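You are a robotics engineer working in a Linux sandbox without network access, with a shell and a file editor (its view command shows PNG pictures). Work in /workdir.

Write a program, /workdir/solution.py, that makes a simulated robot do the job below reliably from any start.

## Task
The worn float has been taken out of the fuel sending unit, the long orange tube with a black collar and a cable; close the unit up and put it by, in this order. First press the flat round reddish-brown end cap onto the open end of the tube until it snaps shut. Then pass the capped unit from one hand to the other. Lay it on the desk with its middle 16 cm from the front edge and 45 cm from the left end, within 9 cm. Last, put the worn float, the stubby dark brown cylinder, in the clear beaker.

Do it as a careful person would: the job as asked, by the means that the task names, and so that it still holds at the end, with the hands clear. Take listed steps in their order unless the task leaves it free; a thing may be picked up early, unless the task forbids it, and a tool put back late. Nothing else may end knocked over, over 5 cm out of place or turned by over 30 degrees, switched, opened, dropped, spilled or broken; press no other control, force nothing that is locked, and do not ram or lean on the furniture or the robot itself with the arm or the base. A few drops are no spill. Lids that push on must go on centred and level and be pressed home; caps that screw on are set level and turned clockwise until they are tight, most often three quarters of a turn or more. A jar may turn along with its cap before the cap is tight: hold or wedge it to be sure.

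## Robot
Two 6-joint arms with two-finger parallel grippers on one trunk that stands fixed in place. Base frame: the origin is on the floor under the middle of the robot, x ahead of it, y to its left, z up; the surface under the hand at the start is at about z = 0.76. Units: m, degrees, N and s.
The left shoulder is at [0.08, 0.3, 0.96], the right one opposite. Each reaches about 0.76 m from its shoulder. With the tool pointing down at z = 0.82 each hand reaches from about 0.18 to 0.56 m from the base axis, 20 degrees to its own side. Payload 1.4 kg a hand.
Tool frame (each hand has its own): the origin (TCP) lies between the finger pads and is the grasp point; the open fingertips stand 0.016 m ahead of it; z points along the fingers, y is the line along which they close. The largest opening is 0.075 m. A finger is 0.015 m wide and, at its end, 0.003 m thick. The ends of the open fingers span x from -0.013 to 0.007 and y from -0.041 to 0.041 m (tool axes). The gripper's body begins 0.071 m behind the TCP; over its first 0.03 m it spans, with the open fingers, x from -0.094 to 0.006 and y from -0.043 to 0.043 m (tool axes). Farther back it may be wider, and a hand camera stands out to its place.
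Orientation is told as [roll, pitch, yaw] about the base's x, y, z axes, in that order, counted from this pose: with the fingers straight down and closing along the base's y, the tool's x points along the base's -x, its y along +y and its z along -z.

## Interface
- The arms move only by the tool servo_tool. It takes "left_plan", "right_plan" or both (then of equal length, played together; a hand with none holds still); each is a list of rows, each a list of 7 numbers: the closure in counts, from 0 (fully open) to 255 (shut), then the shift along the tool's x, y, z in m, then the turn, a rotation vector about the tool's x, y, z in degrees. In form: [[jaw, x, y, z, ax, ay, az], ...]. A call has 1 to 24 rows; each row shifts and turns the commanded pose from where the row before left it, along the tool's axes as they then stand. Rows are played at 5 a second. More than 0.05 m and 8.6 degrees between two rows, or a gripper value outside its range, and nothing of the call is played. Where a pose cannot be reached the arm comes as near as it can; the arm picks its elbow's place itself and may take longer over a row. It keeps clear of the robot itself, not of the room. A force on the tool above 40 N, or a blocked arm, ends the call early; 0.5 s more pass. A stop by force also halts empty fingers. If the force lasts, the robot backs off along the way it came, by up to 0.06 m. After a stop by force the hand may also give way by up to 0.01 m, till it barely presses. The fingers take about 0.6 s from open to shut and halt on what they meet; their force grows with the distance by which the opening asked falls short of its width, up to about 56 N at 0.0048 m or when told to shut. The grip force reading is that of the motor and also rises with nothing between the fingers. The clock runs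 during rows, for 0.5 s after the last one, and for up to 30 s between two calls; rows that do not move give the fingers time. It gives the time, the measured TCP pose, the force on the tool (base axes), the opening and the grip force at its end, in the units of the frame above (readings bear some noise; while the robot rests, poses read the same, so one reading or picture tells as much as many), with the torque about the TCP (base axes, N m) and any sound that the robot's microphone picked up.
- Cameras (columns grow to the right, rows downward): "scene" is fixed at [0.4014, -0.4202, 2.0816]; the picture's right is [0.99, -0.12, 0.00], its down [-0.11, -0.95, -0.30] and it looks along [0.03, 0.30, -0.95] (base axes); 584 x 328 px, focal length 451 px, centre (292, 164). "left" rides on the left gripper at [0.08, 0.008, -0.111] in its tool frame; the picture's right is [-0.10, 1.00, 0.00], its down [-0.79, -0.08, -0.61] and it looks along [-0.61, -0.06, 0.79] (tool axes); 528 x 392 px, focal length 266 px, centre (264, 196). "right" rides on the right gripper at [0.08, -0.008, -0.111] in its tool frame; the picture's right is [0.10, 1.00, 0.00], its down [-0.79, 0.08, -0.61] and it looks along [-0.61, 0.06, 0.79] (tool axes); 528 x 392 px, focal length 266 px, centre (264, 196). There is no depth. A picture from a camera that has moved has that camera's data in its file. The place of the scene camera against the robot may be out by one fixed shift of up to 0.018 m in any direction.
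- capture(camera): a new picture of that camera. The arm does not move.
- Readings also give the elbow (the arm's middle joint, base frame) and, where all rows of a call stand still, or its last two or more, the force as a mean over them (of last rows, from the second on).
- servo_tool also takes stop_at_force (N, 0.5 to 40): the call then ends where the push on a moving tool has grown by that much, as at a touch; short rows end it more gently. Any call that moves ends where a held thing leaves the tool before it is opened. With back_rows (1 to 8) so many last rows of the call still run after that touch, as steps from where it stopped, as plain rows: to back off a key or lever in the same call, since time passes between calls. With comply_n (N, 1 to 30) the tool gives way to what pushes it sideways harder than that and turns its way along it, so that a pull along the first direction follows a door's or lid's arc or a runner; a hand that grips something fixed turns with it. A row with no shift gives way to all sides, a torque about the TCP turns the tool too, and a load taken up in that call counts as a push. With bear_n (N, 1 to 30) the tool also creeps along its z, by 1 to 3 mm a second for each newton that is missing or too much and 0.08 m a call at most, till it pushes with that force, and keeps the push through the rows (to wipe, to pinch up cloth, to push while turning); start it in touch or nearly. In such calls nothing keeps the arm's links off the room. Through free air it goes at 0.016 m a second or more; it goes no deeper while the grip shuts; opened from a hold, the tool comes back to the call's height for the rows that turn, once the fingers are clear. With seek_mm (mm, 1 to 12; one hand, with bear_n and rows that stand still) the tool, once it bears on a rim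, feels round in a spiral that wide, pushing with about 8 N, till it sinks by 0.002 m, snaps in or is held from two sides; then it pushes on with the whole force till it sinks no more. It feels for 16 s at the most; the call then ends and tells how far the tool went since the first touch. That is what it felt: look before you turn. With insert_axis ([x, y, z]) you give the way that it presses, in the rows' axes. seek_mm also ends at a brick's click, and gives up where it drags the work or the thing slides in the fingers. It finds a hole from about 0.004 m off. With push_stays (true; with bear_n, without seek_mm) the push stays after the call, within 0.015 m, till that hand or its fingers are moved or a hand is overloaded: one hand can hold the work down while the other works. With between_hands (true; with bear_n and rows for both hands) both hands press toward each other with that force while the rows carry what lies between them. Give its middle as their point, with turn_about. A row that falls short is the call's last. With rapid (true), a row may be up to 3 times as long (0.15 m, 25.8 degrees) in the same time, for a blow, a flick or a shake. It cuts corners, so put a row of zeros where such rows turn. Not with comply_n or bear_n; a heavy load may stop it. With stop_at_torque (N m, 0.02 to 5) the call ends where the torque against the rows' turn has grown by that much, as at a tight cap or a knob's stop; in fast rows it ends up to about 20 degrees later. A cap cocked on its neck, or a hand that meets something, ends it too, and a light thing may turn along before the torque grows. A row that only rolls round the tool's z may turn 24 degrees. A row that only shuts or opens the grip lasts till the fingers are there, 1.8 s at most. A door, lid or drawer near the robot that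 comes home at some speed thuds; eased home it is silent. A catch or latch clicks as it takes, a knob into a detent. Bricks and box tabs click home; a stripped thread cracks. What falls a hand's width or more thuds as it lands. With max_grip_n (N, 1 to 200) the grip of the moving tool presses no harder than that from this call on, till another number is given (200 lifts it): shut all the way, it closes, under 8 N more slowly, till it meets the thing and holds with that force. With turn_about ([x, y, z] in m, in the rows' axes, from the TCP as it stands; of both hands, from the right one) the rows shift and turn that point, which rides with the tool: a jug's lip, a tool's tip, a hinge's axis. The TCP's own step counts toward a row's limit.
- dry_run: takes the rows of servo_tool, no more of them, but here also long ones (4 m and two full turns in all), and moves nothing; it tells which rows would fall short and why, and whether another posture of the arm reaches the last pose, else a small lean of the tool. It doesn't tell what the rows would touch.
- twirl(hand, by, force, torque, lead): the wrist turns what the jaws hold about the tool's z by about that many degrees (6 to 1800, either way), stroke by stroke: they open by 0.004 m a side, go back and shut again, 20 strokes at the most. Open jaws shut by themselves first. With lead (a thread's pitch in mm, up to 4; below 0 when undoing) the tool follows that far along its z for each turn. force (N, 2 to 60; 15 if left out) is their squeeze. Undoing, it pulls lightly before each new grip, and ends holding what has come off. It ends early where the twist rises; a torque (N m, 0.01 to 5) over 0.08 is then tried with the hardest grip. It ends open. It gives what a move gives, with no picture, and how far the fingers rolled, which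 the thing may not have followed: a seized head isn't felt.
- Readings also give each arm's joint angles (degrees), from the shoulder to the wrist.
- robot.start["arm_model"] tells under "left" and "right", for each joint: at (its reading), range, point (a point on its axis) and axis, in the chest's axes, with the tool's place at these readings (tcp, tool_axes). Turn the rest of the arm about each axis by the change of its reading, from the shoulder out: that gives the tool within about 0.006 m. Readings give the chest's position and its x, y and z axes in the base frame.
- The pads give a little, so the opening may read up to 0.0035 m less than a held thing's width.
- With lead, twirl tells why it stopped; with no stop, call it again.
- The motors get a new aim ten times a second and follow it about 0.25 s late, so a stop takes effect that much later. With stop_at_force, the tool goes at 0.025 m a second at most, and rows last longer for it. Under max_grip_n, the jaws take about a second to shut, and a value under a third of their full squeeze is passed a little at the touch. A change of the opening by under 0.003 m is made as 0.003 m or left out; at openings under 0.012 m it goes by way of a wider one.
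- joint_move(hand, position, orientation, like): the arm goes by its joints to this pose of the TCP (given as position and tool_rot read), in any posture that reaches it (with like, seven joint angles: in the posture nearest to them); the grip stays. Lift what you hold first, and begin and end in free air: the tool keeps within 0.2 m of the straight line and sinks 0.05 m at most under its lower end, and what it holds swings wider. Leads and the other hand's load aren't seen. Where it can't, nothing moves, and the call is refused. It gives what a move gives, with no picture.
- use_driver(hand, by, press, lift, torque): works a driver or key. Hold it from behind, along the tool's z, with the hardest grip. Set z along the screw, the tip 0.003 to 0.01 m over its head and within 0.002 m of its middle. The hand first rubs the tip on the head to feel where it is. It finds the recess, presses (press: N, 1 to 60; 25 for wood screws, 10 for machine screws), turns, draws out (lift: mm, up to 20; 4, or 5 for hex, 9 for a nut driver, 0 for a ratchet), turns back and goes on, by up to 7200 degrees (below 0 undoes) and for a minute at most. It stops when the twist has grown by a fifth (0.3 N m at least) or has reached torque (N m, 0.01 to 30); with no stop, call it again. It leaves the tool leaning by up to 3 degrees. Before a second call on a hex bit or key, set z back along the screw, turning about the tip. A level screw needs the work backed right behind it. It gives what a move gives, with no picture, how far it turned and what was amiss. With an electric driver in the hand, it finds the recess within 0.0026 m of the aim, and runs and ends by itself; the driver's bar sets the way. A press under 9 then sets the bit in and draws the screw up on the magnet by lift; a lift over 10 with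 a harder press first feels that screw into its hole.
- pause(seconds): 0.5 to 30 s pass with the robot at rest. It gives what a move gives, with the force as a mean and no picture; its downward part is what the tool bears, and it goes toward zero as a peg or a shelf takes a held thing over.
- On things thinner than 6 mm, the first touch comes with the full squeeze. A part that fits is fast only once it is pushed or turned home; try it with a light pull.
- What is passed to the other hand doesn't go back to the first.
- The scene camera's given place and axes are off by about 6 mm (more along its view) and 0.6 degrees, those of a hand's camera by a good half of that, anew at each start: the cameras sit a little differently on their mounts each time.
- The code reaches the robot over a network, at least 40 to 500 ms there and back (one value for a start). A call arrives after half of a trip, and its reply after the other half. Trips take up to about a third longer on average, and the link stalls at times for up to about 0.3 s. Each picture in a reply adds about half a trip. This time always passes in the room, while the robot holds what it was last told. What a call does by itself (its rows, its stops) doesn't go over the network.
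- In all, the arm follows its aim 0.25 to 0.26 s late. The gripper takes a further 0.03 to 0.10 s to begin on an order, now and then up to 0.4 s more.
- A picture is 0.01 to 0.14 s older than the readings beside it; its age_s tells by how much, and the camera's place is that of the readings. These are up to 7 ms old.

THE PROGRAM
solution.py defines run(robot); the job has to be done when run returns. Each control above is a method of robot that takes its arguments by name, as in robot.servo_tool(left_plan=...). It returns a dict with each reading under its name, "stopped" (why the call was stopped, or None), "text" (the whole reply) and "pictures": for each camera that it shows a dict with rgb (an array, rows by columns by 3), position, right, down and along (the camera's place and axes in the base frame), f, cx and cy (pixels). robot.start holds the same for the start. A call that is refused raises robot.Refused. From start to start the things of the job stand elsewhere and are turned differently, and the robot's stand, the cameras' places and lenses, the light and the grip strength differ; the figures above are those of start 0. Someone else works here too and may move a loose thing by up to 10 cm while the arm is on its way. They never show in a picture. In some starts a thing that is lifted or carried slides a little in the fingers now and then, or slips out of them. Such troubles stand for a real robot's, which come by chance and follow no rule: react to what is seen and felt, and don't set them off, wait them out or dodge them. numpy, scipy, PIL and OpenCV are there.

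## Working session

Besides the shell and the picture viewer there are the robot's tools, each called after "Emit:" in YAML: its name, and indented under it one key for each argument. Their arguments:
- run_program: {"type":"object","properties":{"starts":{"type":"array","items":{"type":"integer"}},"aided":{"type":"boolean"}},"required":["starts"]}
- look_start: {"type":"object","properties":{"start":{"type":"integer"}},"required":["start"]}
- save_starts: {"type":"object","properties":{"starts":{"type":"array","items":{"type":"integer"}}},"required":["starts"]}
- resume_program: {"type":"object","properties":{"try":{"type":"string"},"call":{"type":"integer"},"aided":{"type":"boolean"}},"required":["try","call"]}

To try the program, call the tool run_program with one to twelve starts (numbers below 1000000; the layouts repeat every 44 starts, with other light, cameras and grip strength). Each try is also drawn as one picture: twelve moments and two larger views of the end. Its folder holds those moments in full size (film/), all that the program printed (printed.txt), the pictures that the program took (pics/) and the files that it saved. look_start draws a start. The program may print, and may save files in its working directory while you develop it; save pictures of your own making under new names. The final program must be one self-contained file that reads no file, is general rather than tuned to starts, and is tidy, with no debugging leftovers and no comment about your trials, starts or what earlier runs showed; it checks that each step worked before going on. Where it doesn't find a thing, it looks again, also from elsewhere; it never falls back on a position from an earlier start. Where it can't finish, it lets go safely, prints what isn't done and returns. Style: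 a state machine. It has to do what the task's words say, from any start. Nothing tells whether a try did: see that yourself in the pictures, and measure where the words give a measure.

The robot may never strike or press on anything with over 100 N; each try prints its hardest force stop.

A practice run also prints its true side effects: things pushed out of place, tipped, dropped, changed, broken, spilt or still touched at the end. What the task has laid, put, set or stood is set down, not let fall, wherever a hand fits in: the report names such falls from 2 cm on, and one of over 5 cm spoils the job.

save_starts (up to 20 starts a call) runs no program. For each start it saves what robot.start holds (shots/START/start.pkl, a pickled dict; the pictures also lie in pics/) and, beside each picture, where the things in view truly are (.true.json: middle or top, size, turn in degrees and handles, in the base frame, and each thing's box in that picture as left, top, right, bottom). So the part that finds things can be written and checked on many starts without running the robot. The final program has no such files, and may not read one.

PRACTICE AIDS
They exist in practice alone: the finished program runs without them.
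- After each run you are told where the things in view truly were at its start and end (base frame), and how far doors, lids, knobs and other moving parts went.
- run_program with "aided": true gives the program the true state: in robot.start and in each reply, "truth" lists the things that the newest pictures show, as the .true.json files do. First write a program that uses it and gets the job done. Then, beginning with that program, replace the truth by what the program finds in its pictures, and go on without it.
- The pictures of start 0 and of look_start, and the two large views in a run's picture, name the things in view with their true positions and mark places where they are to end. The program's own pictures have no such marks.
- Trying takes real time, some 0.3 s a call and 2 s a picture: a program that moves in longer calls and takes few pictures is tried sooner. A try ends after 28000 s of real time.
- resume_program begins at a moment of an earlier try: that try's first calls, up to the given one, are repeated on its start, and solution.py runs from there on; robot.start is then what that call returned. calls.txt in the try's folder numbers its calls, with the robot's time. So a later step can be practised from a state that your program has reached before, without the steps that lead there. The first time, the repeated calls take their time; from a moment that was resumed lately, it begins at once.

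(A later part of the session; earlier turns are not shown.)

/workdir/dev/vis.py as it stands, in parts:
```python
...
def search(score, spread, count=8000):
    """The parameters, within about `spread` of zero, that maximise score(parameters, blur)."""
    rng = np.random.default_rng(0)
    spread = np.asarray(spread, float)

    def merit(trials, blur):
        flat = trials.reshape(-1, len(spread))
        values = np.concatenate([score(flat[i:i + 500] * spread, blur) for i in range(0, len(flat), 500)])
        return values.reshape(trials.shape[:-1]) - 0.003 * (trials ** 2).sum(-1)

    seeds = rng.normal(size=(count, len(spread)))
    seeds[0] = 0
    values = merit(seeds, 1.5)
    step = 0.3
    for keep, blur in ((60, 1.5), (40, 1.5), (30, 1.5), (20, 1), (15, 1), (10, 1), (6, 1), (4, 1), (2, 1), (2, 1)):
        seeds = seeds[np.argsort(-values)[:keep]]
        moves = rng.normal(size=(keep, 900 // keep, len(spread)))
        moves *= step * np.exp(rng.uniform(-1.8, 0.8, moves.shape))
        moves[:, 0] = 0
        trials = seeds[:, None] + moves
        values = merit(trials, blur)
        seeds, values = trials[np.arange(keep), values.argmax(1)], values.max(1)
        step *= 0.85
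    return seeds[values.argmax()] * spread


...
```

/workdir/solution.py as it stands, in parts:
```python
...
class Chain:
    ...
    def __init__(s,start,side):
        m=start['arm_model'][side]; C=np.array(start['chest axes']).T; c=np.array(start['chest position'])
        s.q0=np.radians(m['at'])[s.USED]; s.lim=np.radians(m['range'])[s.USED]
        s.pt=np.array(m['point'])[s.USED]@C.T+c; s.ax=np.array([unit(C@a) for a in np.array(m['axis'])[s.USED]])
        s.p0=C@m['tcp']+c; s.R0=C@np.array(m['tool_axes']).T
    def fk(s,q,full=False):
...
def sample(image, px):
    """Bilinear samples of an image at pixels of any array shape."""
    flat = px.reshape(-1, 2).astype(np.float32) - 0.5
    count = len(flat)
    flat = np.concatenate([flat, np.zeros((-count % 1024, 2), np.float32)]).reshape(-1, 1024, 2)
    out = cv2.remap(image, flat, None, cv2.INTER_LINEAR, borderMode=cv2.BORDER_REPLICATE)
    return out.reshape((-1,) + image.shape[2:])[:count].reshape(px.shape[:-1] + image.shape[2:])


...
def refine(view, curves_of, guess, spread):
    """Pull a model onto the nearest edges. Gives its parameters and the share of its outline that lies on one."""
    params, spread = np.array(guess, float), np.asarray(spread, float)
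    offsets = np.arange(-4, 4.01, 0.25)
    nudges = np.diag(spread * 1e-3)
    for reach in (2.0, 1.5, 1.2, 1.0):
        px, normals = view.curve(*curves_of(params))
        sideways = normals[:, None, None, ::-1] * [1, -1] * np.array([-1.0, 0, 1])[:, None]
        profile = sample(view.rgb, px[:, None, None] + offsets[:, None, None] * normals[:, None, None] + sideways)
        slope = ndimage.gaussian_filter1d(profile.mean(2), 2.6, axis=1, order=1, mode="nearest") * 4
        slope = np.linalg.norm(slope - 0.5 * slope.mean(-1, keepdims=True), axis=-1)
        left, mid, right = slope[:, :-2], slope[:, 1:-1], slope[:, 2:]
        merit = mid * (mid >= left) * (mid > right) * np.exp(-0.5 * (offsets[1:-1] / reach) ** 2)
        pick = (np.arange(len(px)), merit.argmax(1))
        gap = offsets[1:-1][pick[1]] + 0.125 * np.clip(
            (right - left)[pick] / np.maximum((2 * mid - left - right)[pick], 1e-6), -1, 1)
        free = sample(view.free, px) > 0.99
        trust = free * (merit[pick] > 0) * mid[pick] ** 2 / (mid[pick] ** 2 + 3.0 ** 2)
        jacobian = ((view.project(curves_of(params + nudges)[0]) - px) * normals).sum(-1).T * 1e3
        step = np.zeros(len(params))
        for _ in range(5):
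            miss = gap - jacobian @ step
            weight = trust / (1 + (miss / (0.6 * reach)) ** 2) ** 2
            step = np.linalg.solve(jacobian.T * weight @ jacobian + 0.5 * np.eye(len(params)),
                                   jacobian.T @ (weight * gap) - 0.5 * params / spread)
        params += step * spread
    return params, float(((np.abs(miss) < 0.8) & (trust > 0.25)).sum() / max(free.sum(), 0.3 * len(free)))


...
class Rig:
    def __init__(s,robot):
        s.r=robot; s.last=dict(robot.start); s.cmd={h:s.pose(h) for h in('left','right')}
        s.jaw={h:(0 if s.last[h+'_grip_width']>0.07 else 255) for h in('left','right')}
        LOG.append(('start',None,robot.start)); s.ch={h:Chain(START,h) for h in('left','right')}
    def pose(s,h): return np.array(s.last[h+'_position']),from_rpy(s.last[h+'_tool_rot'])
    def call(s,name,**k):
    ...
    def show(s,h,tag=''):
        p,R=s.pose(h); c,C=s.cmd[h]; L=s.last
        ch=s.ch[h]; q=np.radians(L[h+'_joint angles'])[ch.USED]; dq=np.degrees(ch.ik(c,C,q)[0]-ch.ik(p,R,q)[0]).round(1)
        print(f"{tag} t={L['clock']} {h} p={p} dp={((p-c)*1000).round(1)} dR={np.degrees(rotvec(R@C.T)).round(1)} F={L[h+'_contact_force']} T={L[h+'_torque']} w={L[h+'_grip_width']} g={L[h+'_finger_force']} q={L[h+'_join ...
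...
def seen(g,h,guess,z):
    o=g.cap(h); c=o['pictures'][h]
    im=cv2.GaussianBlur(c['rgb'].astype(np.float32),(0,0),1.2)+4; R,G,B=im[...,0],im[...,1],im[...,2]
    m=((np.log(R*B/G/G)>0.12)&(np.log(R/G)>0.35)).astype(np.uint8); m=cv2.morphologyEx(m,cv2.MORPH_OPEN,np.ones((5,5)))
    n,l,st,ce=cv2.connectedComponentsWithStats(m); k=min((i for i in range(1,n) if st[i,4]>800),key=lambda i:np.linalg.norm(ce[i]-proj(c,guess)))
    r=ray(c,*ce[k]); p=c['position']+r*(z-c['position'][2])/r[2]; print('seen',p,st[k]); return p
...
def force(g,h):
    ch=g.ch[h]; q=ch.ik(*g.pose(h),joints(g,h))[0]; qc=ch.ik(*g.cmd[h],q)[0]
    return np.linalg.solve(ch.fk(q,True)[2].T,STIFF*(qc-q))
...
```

View /workdir/v/m.png

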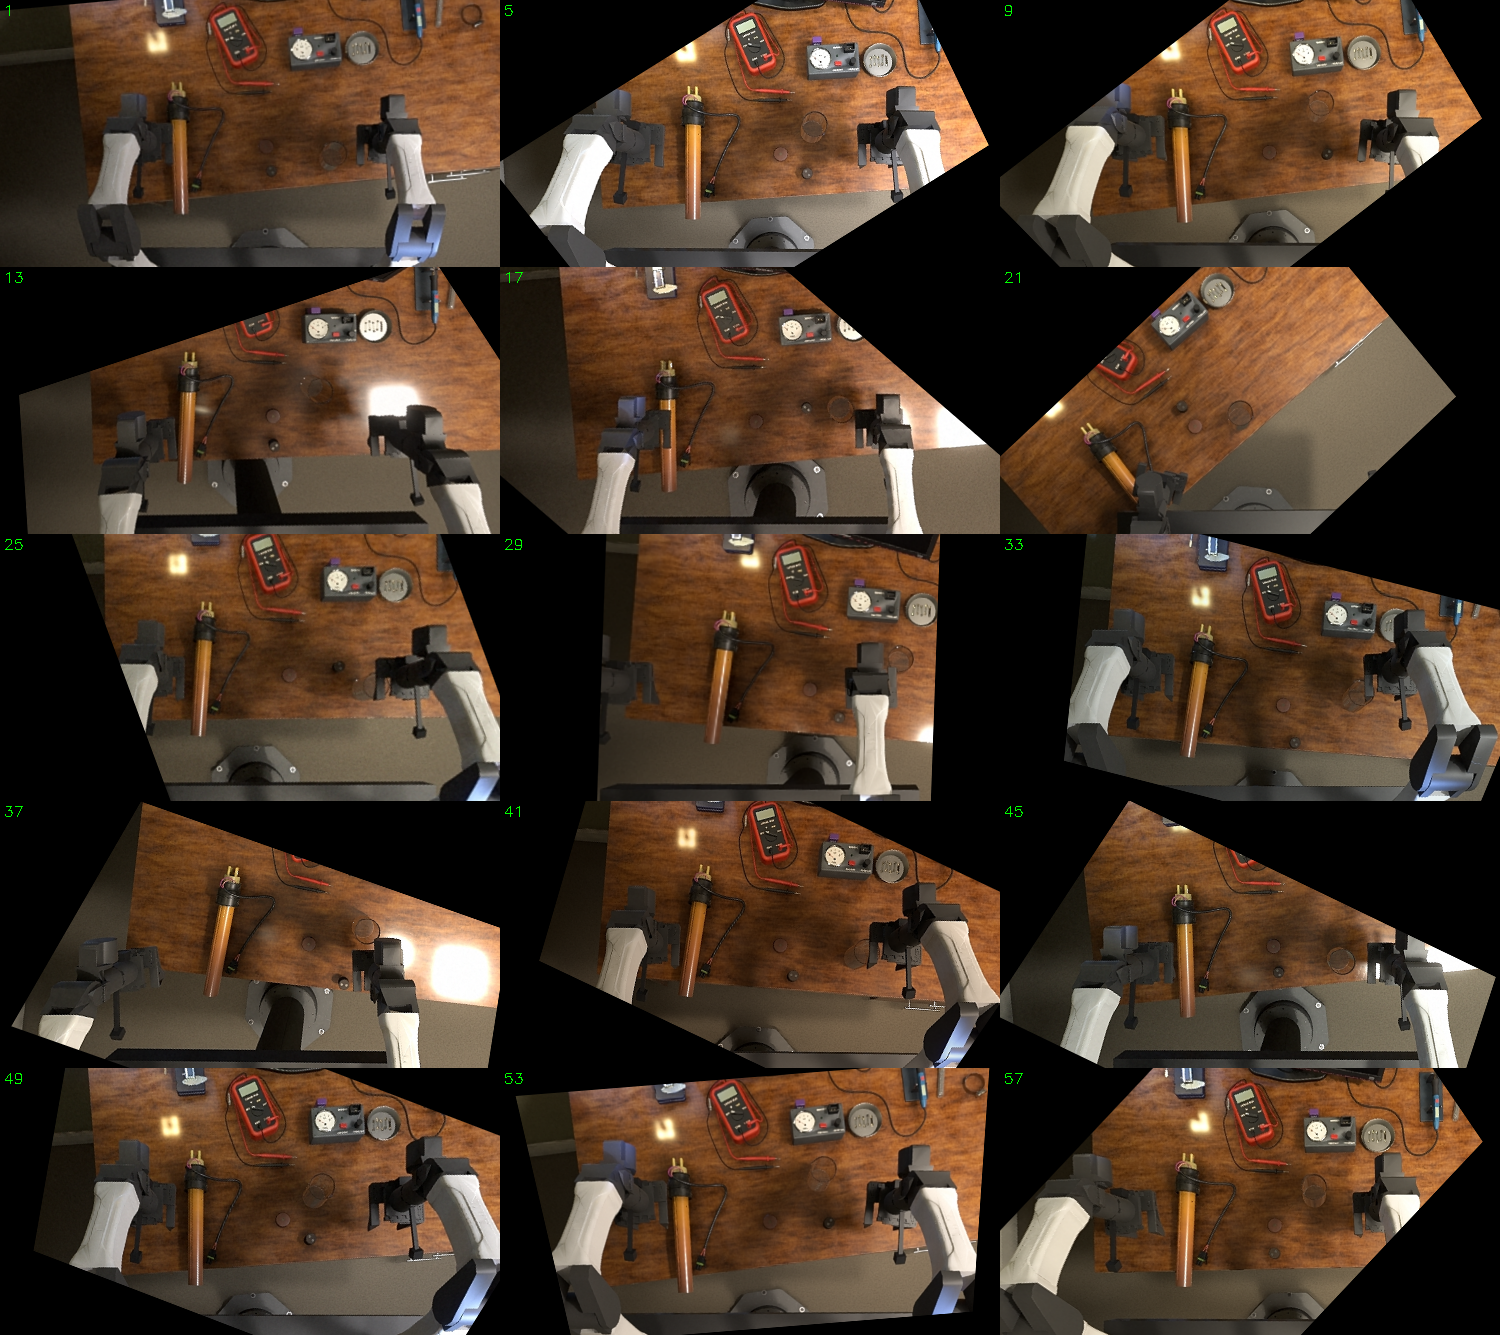

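```bash
mkdir -p /workdir/src && cd /workdir/src && cat > a_geometry.py <<'EOF'
"""Cap the fuel sending unit, pass it to the other hand, lay it by, and put the worn float in the beaker."""

import itertools

import cv2
import numpy as np
from scipy import ndimage
from scipy.spatial.transform import Rotation

DESK_Z = 0.76
UP = np.array([0.0, 0.0, 1.0])
FINGERS_DOWN = np.diag([-1.0, 1.0, -1.0])
FULL_OPENING = 0.075
FINGERTIP_Z = 0.0143

GOAL_FROM_FRONT, GOAL_FROM_LEFT, GOAL_RADIUS = 0.16, 0.45, 0.09

UNIT_LENGTH = 0.383
TUBE_LENGTH = 0.275
TUBE_RADIUS = 0.0223
COLLAR_RADIUS = 0.0345


# ---------------------------------------------------------------- geometry

def unit(vector):
    vector = np.asarray(vector, float)
    return vector / (np.linalg.norm(vector, axis=-1, keepdims=True) + 1e-12)


def turn(vector):
    """Rotation matrix of a rotation vector."""
    return cv2.Rodrigues(np.asarray(vector, float))[0]


def turn_of(matrix):
    return Rotation.from_matrix(matrix).as_rotvec()


def turn_between(a, b):
    normal = np.cross(a, b)
    return turn(unit(normal) * np.arctan2(np.linalg.norm(normal), a @ b))


def heading(azimuth, elevation=0.0):
    a, e = np.radians([azimuth, elevation])
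    return np.array([np.cos(a) * np.cos(e), np.sin(a) * np.cos(e), np.sin(e)])


def azimuth_of(vector):
    return np.degrees(np.arctan2(vector[1], vector[0]))


def across(vector, axis):
    """The part of a vector that is square to an axis."""
    return vector - axis * (vector @ axis)


def tool_axes(forward, lean, roll=0.0):
    """Fingers down across the line `forward`, their tips leaning along it, the hand rolled to its left."""
    down = unit(across(-UP, forward))
    square = np.column_stack([-forward, np.cross(forward, down), down])
    return turn(-forward * np.radians(roll)) @ square @ turn([0, -np.radians(lean), 0])


class Pose:
    def __init__(self, position, axes):
        self.position, self.axes = np.array(position, float), axes

    @classmethod
    def placing(cls, local, point, axes):
        """The pose with these axes that brings a point of the tool to a point of the room."""
        return cls(point - axes @ local, axes)

    def to_room(self, local):
        return self.position + np.asarray(local) @ self.axes.T

    def to_tool(self, points):
        return (points - self.position) @ self.axes

    def shifted(self, shift):
        return Pose(self.position + shift, self.axes)

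    def toward(self, other, share):
        return Pose(self.position + share * (other.position - self.position),
                    self.axes @ turn(share * turn_of(self.axes.T @ other.axes)))

    def step_to(self, other):
        """Shift (m) and turn (degrees) to another pose, in this pose's axes."""
        return self.to_tool(other.position), np.degrees(turn_of(self.axes.T @ other.axes))


def finger_points(opening, side):
    """Corners of one finger's cross-sections from its tip to its root, in tool axes."""
    return np.array([(x, side * (opening / 2 + y), FINGERTIP_Z - rise)
                     for rise in np.linspace(0, 0.08, 9)
                     for x in np.linspace(0.006, -0.006 - 0.9 * rise - max(rise - 0.06, 0), 5)
                     for y in (0, 0.003 + 0.27 * rise)])


def hand_points(opening):
    """Points on the fingers, rail, motor and camera of a hand, in tool axes."""
    rail = itertools.product(np.linspace(-0.094, 0.006, 6), np.linspace(-0.043, 0.043, 5), [-0.066])
    motor = itertools.product((-0.074, -0.044, -0.014), (-0.03, 0, 0.03), (-0.1, -0.14, -0.18))
    camera = itertools.product((0.03, 0.066, 0.1), (-0.02, 0.02), (-0.098, -0.13))
    return np.vstack([finger_points(opening, 1), finger_points(opening, -1), *rail, *motor, *camera])


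EOF
cat > b_robot.py <<'EOF'
# ---------------------------------------------------------------- the robot

class Chain:
    """Kinematics of one arm's six moving joints."""

    USED = [0, 1, 3, 4, 5, 6]

    def __init__(self, start, side):
        model = start["arm_model"][side]
        chest = Pose(start["chest position"], np.array(start["chest axes"]).T)
        self.rest = np.radians(model["at"])[self.USED]
        self.low, self.high = np.radians(model["range"])[self.USED].T
        self.pivots = chest.to_room(np.array(model["point"])[self.USED])
        self.hinges = unit(np.array(model["axis"])[self.USED] @ chest.axes.T)
        self.tool = Pose(chest.to_room(model["tcp"]), turn(turn_of(chest.axes @ np.array(model["tool_axes"]).T)))

    def forward(self, joints):
        """The tool's pose and the Jacobian."""
        axes, shift, pivots, hinges = np.eye(3), np.zeros(3), [], []
        for pivot, hinge, angle in zip(self.pivots, self.hinges, joints - self.rest):
            pivots.append(axes @ pivot + shift)
            hinges.append(axes @ hinge)
            axes = axes @ turn(hinge * angle)
            shift = pivots[-1] - axes @ pivot
        pose = Pose(axes @ self.tool.position + shift, axes @ self.tool.axes)
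        return pose, np.vstack([np.cross(hinges, pose.position - pivots).T, np.transpose(hinges)])

    def solve(self, goal, joints, turn_weight=0.2, margin=0.0):
        """The joint angles that come nearest to a pose, and what they miss it by."""
        weights = np.repeat([1, turn_weight], 3)
        for _ in range(40):
            pose, jacobian = self.forward(joints)
            miss = weights * np.r_[goal.position - pose.position, turn_of(goal.axes @ pose.axes.T)]
            if np.linalg.norm(miss) < 1e-5:
                break
            jacobian = jacobian * weights[:, None]
            pull = jacobian.T @ miss
            jacobian[:, np.where(pull > 0, joints >= self.high - margin, joints <= self.low + margin)] = 0
            step = np.linalg.solve(jacobian.T @ jacobian + 1e-5 * np.eye(6), jacobian.T @ miss)
            if np.abs(step).max() < 1e-5:
                break
            joints = np.clip(joints + step * min(1, 0.4 / np.abs(step).max()), self.low + margin, self.high - margin)
        return joints, np.linalg.norm(miss)


class Arm:
    """One arm. Its joints are springs with friction, so it keeps the pose aimed at apart from the pose reached."""

    STIFFNESS = np.array([80.0, 80.0, 80.0, 10.0, 10.0, 10.0])
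    FRICTION = np.radians([0.15, 0.55, 0.35, 0.25, 0.3, 0.3])
    MARGIN = np.radians([5, 5, 28, 4, 30, 4])
    EASY = np.radians([0, 30, 90, 30, 90, 0])

    def __init__(self, rig, side):
        self.rig, self.side = rig, side
        self.chain = Chain(rig.reading, side)
        self.shoulder = self.chain.pivots[0]
        self.aim = self.pose
        self.jaw = 0
        self.mount_error = np.zeros(3)

    @property
    def pose(self):
        angles = self.rig.reading[self.side + "_tool_rot"]
        axes = Rotation.from_euler("xyz", angles, degrees=True).as_matrix() @ FINGERS_DOWN
        return Pose(self.rig.reading[self.side + "_position"], axes)

    @property
    def opening(self):
        return self.rig.reading[self.side + "_grip_width"]

    def joints_at(self, pose):
        return self.chain.solve(pose, np.radians(self.rig.reading[self.side + "_joint angles"])[Chain.USED])[0]

    def reaches(self, *poses):
        return all(self.chain.solve(pose, self.EASY, margin=self.MARGIN)[1] < 1e-3 for pose in poses)

    def outward(self, point):
        return azimuth_of(point - self.shoulder)

    def nearest(self, pose):
        joints = self.chain.solve(pose, self.EASY, turn_weight=0.1, margin=0.7 * self.MARGIN)[0]
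        return self.chain.forward(joints)[0]

    def count_to(self, goal, pace):
        shift, angle = self.aim.step_to(goal)
        return int(np.ceil(max(np.linalg.norm(shift) / 0.035, np.linalg.norm(angle) / 7, 1e-3) / pace))

    def rows_to(self, goal, count):
        """Rows along the straight way to a pose, bent where needed to stay within reach."""
        start, rows = self.aim, []
        for share in np.arange(1, count + 1) / count:
            stage = self.nearest(start.toward(goal, share))
            for left in range(self.count_to(stage, 1.2), 0, -1):
                before, self.aim = self.aim, self.aim.toward(stage, 1 / left)
                rows.append([self.jaw, *np.concatenate(before.step_to(self.aim)).tolist()])
        return rows

    def move(self, *goals, pace=1.0, rest=0):
        rows = [row for goal in goals for row in self.rows_to(goal, self.count_to(goal, pace))]
        self.rig.play({self: rows}, rest)

    def settle(self, goal, tolerance=0.002, tries=4, pace=1.0):
        """Go to a pose and make up for friction and sag, joint by joint."""
        wanted = self.joints_at(goal)
        sag = np.zeros(6)
        for attempt in range(tries):
            miss = wanted - self.joints_at(self.pose)
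            if attempt:
                sag += np.clip(0.5 * miss, -0.02, 0.02)
            lead = self.FRICTION * np.clip(miss / np.radians(0.15), -1, 1)
            self.move(self.chain.forward(wanted + sag + lead)[0], pace=pace)
            if np.linalg.norm(self.pose.position - goal.position) < tolerance:
                break

    def trim(self, position, axis, tolerance=0.0007, tries=6):
        """Bring the tool onto the line through a position, with the wrist alone: its joints move the finest."""
        wrist = [3, 4]
        for attempt in range(tries):
            miss = across(position - self.pose.position, axis)
            if np.linalg.norm(miss) < tolerance:
                break
            joints, aimed = self.joints_at(self.pose), self.joints_at(self.aim)
            levers = (np.eye(3) - np.outer(axis, axis)) @ self.chain.forward(joints)[1][:3, wrist]
            step = np.linalg.lstsq(levers, miss, rcond=None)[0]
            slack = np.sign(step) * np.clip((joints - aimed)[wrist] * np.sign(step), 0, self.FRICTION[wrist])
            aimed[wrist] += np.clip(step, -0.03, 0.03) + slack
            self.move(self.chain.forward(aimed)[0])

    def pushing(self, relaxed, force):
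        """The aim that makes the tool push with a force where it stands, given its aim without that force."""
        jacobian = self.chain.forward(self.joints_at(self.pose))[1]
        return self.chain.forward(self.joints_at(relaxed) + jacobian[:3].T @ force / self.STIFFNESS)[0]

    def open(self, opening=FULL_OPENING):
        self.jaw = int(round(255 * (1 - min(opening / FULL_OPENING, 1))))
        self.rig.play({self: []}, 1)

    def shut(self, squeeze=200):
        self.jaw = 255
        self.rig.play({self: []}, 1, max_grip_n=squeeze)

    def holds(self, width):
        return self.jaw == 255 and width - 0.008 < self.opening < width + 0.004

    def look(self):
        return self.view_of(self.rig.robot.capture(camera=self.side))

    def view_of(self, reply):
        view = View(reply["pictures"][self.side])
        view.origin -= self.pose.axes @ self.mount_error
        view.hide_hand(self.pose, self.opening)
        return view


class Rig:
    """Both arms, the newest readings and what the microphone has heard."""

    def __init__(self, robot):
        self.robot = robot
        self.reading = dict(robot.start)
        self.heard = ""
        self.left, self.right = Arm(self, "left"), Arm(self, "right")

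    def play(self, plans, rest=0, **options):
        length = max(map(len, plans.values())) + rest
        plans = {arm: rows + [[arm.jaw, 0, 0, 0, 0, 0, 0]] * (length - len(rows)) for arm, rows in plans.items()}
        for first in range(0, length, 24):
            rows = {arm.side + "_plan": rows[first:first + 24] for arm, rows in plans.items()}
            reply = self.robot.servo_tool(**rows, **options)
            self.reading.update(reply)
            self.heard += "".join(line for line in reply["text"].splitlines() if line.startswith("heard"))
            if reply["stopped"] or "out of reach" in reply["text"]:
                for arm in plans:
                    arm.aim = arm.pose
            if reply["stopped"]:
                raise Setback(f"a move was stopped ({reply['stopped']})")

    def look(self):
        return View(self.robot.capture(camera="scene")["pictures"]["scene"])


class Setback(Exception):
    """A step did not work."""


EOF
cat > c_vision.py <<'EOF'
# ---------------------------------------------------------------- pictures

def sample(image, pixels):
    """Bilinear samples of an image at pixels of any array shape."""
    flat = pixels.reshape(-1, 2).astype(np.float32) - 0.5
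    count = len(flat)
    flat = np.concatenate([flat, np.zeros((-count % 1024, 2), np.float32)]).reshape(-1, 1024, 2)
    values = cv2.remap(image, flat, None, cv2.INTER_LINEAR, borderMode=cv2.BORDER_REPLICATE)
    return values.reshape((-1,) + image.shape[2:])[:count].reshape(pixels.shape[:-1] + image.shape[2:])


class View:
    """A picture with its camera. `clear` is 1 where nothing known stands in the way."""

    def __init__(self, picture):
        self.rgb = np.asarray(picture["rgb"], np.float32)
        self.origin = np.array(picture["position"], float)
        self.axes = np.column_stack([picture["right"], picture["down"], picture["along"]])
        self.focal = float(picture["f"])
        self.centre = np.array([picture["cx"], picture["cy"]], float)
        self.clear = np.zeros(self.rgb.shape[:2], np.float32)
        self.clear[3:-3, 3:-3] = 1
        red, green, blue = np.log(cv2.GaussianBlur(self.rgb, (0, 0), 0.7) + 8).transpose(2, 0, 1)
        self.tone = np.dstack([(red + green + blue) / 3, red - green, green - blue])
        self.tensors = {}

    def project(self, points):
        local = (points - self.origin) @ self.axes
        return self.centre + self.focal * local[..., :2] / np.maximum(local[..., 2:], 1e-3)

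    def hide(self, points, margin=2):
        """Mark what lies behind the convex body with these corners as not seen."""
        hull = cv2.convexHull(np.clip(self.project(points), -2000, 2000).astype(np.int32))
        cv2.fillConvexPoly(self.clear, hull, 0)
        cv2.polylines(self.clear, [hull], True, 0, 2 * margin)
        self.tensors = {}

    def hide_hand(self, pose, opening):
        for side in (1, -1):
            self.hide(pose.to_room(finger_points(opening, side)), 1)
        self.hide(pose.to_room(list(itertools.product((-0.094, 0.006), (-0.06, 0.06), (-0.06, -0.1)))))

    def curve(self, points, tangents):
        """Pixels and their normals for points on a curve in the room."""
        pixels = self.project(points)
        along = unit(self.project(points + 1e-4 * tangents) - pixels)
        return pixels, along[..., ::-1] * [1, -1]

    def edge_score(self, curves, blur=1.0):
        """How well curves lie on edges of their own direction, from 0 to 1."""
        if blur not in self.tensors:
            smooth = cv2.GaussianBlur(self.tone * np.float32([1, 2, 1.5]), (0, 0), blur)
            gx, gy = (cv2.Sobel(smooth, -1, *order, scale=np.hypot(blur, 1) / 8) for order in ((1, 0), (0, 1)))
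            self.tensors[blur] = np.dstack([(gx * gx).sum(2), (gx * gy).sum(2), (gy * gy).sum(2), self.clear])
        pixels, normals = self.curve(*curves)
        xx, xy, yy, clear = np.moveaxis(sample(self.tensors[blur], pixels), -1, 0)
        nx, ny = normals[..., 0], normals[..., 1]
        square = np.maximum(xx * nx * nx + 2 * xy * nx * ny + yy * ny * ny, 0)
        edge = np.maximum(np.sqrt(square) - np.sqrt(np.maximum(xx + yy - square, 0)), 0)
        return (clear * edge / (edge + 0.06) + 0.15 * (1 - clear)).mean(-1)


def search(score, spread, count):
    """The parameters, within about `spread` of zero, that maximise score(parameters, blur)."""
    random = np.random.default_rng(0)
    spread = np.asarray(spread, float)

    def merit(trials, blur):
        flat = trials.reshape(-1, len(spread))
        values = np.concatenate([score(flat[i:i + 300] * spread, blur) for i in range(0, len(flat), 300)])
        return values.reshape(trials.shape[:-1]) - 0.003 * (trials ** 2).sum(-1)

    seeds = random.normal(size=(count, len(spread)))
    seeds[0] = 0
    values = merit(seeds, 1.5)
    for stage, share in enumerate((1, 0.7, 0.5, 0.35, 0.25, 0.15, 0.1, 0.06, 0.03, 0.03)):
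        keep = int(share * count / 120) + 1
        moves = random.normal(size=(keep, (count // 10 + 40) // keep, len(spread)))
        moves *= 0.3 * 0.85 ** stage * np.exp(random.uniform(-1.8, 0.8, moves.shape))
        moves[:, 0] = 0
        trials = seeds[np.argsort(-values)[:keep], None] + moves
        values = merit(trials, 1.5 if stage < 3 else 1.0)
        seeds, values = trials[np.arange(keep), values.argmax(1)], values.max(1)
    return seeds[values.argmax()] * spread


def refine(view, curves_of, guess, spread):
    """Pull a model onto the nearest edges. Gives its parameters and the share of its outline that lies on one."""
    params, spread = np.array(guess, float), np.asarray(spread, float)
    offsets = np.arange(-4, 4.01, 0.25)
    nudges = np.diag(spread * 1e-3)
    for reach in (2.0, 1.5, 1.2, 1.0):
        pixels, normals = view.curve(*curves_of(params))
        sideways = normals[:, None, None, ::-1] * [1, -1] * np.array([-1.0, 0, 1])[:, None]
        profile = sample(view.rgb, pixels[:, None, None] + offsets[:, None, None] * normals[:, None, None] + sideways)
        slope = ndimage.gaussian_filter1d(profile.mean(2), 2.6, axis=1, order=1, mode="nearest") * 4
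        slope = np.linalg.norm(slope - 0.5 * slope.mean(-1, keepdims=True), axis=-1)
        before, here, after = slope[:, :-2], slope[:, 1:-1], slope[:, 2:]
        merit = here * (here >= before) * (here > after) * np.exp(-0.5 * (offsets[1:-1] / reach) ** 2)
        pick = (np.arange(len(pixels)), merit.argmax(1))
        gap = offsets[1:-1][pick[1]] + 0.125 * np.clip(
            (after - before)[pick] / np.maximum((2 * here - before - after)[pick], 1e-6), -1, 1)
        clear = sample(view.clear, pixels) > 0.99
        trust = clear * (merit[pick] > 0) * here[pick] ** 2 / (here[pick] ** 2 + 3.0 ** 2)
        jacobian = ((view.project(curves_of(params + nudges)[0]) - pixels) * normals).sum(-1).T * 1e3
        step = np.zeros(len(params))
        for _ in range(5):
            miss = gap - jacobian @ step
            weight = trust / (1 + (miss / (0.6 * reach)) ** 2) ** 2
            step = np.linalg.solve(jacobian.T * weight @ jacobian + 0.5 * np.eye(len(params)),
                                   jacobian.T @ (weight * gap) - 0.5 * params / spread)
        params += step * spread
    return params, ((np.abs(miss) < 0.8) & (trust > 0.25)).sum() / max(clear.sum(), 0.3 * len(clear))


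def measure_mount(view, pose, opening):
    """By how much a hand's camera is off its given place, told from where it sees the fingertips."""
    edges = (((0.006, 0.0028, -0.001), (0.006, 0.0078, -0.026), 16), ((0.006, 0.0008, 0), (0.006, 0.0016, 0), 3),
             ((0.005, 0, 0), (-0.006, 0, 0), 6), ((-0.006, 0, 0), (-0.03, 0, -0.027), 14))
    points, tangents = [], []
    for side, (first, last, count) in itertools.product((1, -1), edges):
        line = pose.to_room((np.linspace(first, last, count) + [0, opening / 2, FINGERTIP_Z]) * [1, side, 1])
        points += list(line)
        tangents += [unit(line[-1] - line[0])] * count

    def curves_of(shift):
        return np.array(points) + shift[..., None, :] @ pose.axes.T, np.array(tangents)

    spread = [0.003] * 3
    shift = search(lambda trials, blur: view.edge_score(curves_of(trials), blur), spread, 2000)
    return refine(view, curves_of, shift, spread)


EOF
cat > y_debug.py <<'EOF'


import pickle
np.set_printoptions(precision=4,suppress=True,linewidth=200)
LOG=[]; NOTES=[]; TAG=['']; RIG=[]
def note(*a): NOTES.append(f'[{len(LOG)-1}] '+' '.join(str(x.round(4) if isinstance(x,np.ndarray) else round(x,4) if isinstance(x,float) else x) for x in a))
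def truth(o):
    t=o.get('truth') or []; t=t['things'] if isinstance(t,dict) else t
    return {x['name']:x for x in t}
class Spy:
    def __init__(s,r): s.r=r; s.start=r.start; s.Refused=r.Refused; LOG.append(('start',{},r.start,''))
    def __getattr__(s,n):
        def f(**k):
            o=getattr(s.r,n)(**k); LOG.append((n,k,o,TAG[0]))
            x=[l for l in o['text'].splitlines() if not l.startswith(('left_','right_','chest','clock','left joints','right joints','taken'))]
            if x: note('TEXT',x)
            return o
        return f
_run=run
def run(robot):
    try: _run(Spy(robot))
    finally: pickle.dump(LOG,open('log.pkl','wb')); open('notes.txt','w').write('\n'.join(NOTES)+'\n')
EOF
cat > x_collect.py <<'EOF'
def run(robot):
    rig=Rig(robot); L,R=rig.left,rig.right
    plans={}
    for arm,s in((L,1),(R,-1)):
        park=Pose(arm.shoulder*[1,1,0]+0.28*heading(55*s)+0.96*UP,tool_axes(heading(55*s),0))
        plans[arm]=[r for g in(arm.pose.shifted(0.07*UP),park) for r in arm.rows_to(g,arm.count_to(g,1))]
    rig.play(plans)
    TAG[0]='park'; T=truth(robot.start); T.update(truth(robot.capture(camera='scene'))); L.look()
    for name,z in(('lab beaker',0.855),('old sender float',0.79),('sender end cap',0.77)):
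        if name not in T: continue
        for up,back in((0.17,0.05),(0.10,0.0)):
            p=np.array(T[name]['centre'][:2]+[z]); f=heading(R.outward(p))
            if z>0.8: up-=0.06
            R.move(Pose(p+up*UP-back*f,tool_axes(f,20)),rest=1); TAG[0]=f'{name} {back}'; T.update(truth(robot.capture(camera='right')))
        R.move(R.aim.shifted(0.05*UP))
    R.move(Pose([0.33,-0.25,0.97],tool_axes(heading(10),10))); TAG[0]='scan'; R.look()
    t=T['fuel sending unit']; f=heading(T['desk front']['yaw']+86,3); p=np.array(t['centre'])+0.03*f
    for up,back in((0.15,0.06),(0.06,0)):
        L.move(Pose(p+up*UP-back*f,tool_axes(f,10)),rest=1); TAG[0]=f'tube {back}'; L.look()
    TAG[0]='end'; rig.look()
EOF
cat a_geometry.py b_robot.py c_vision.py x_collect.py y_debug.py > ../solution.py
```

```text
(no output)
```

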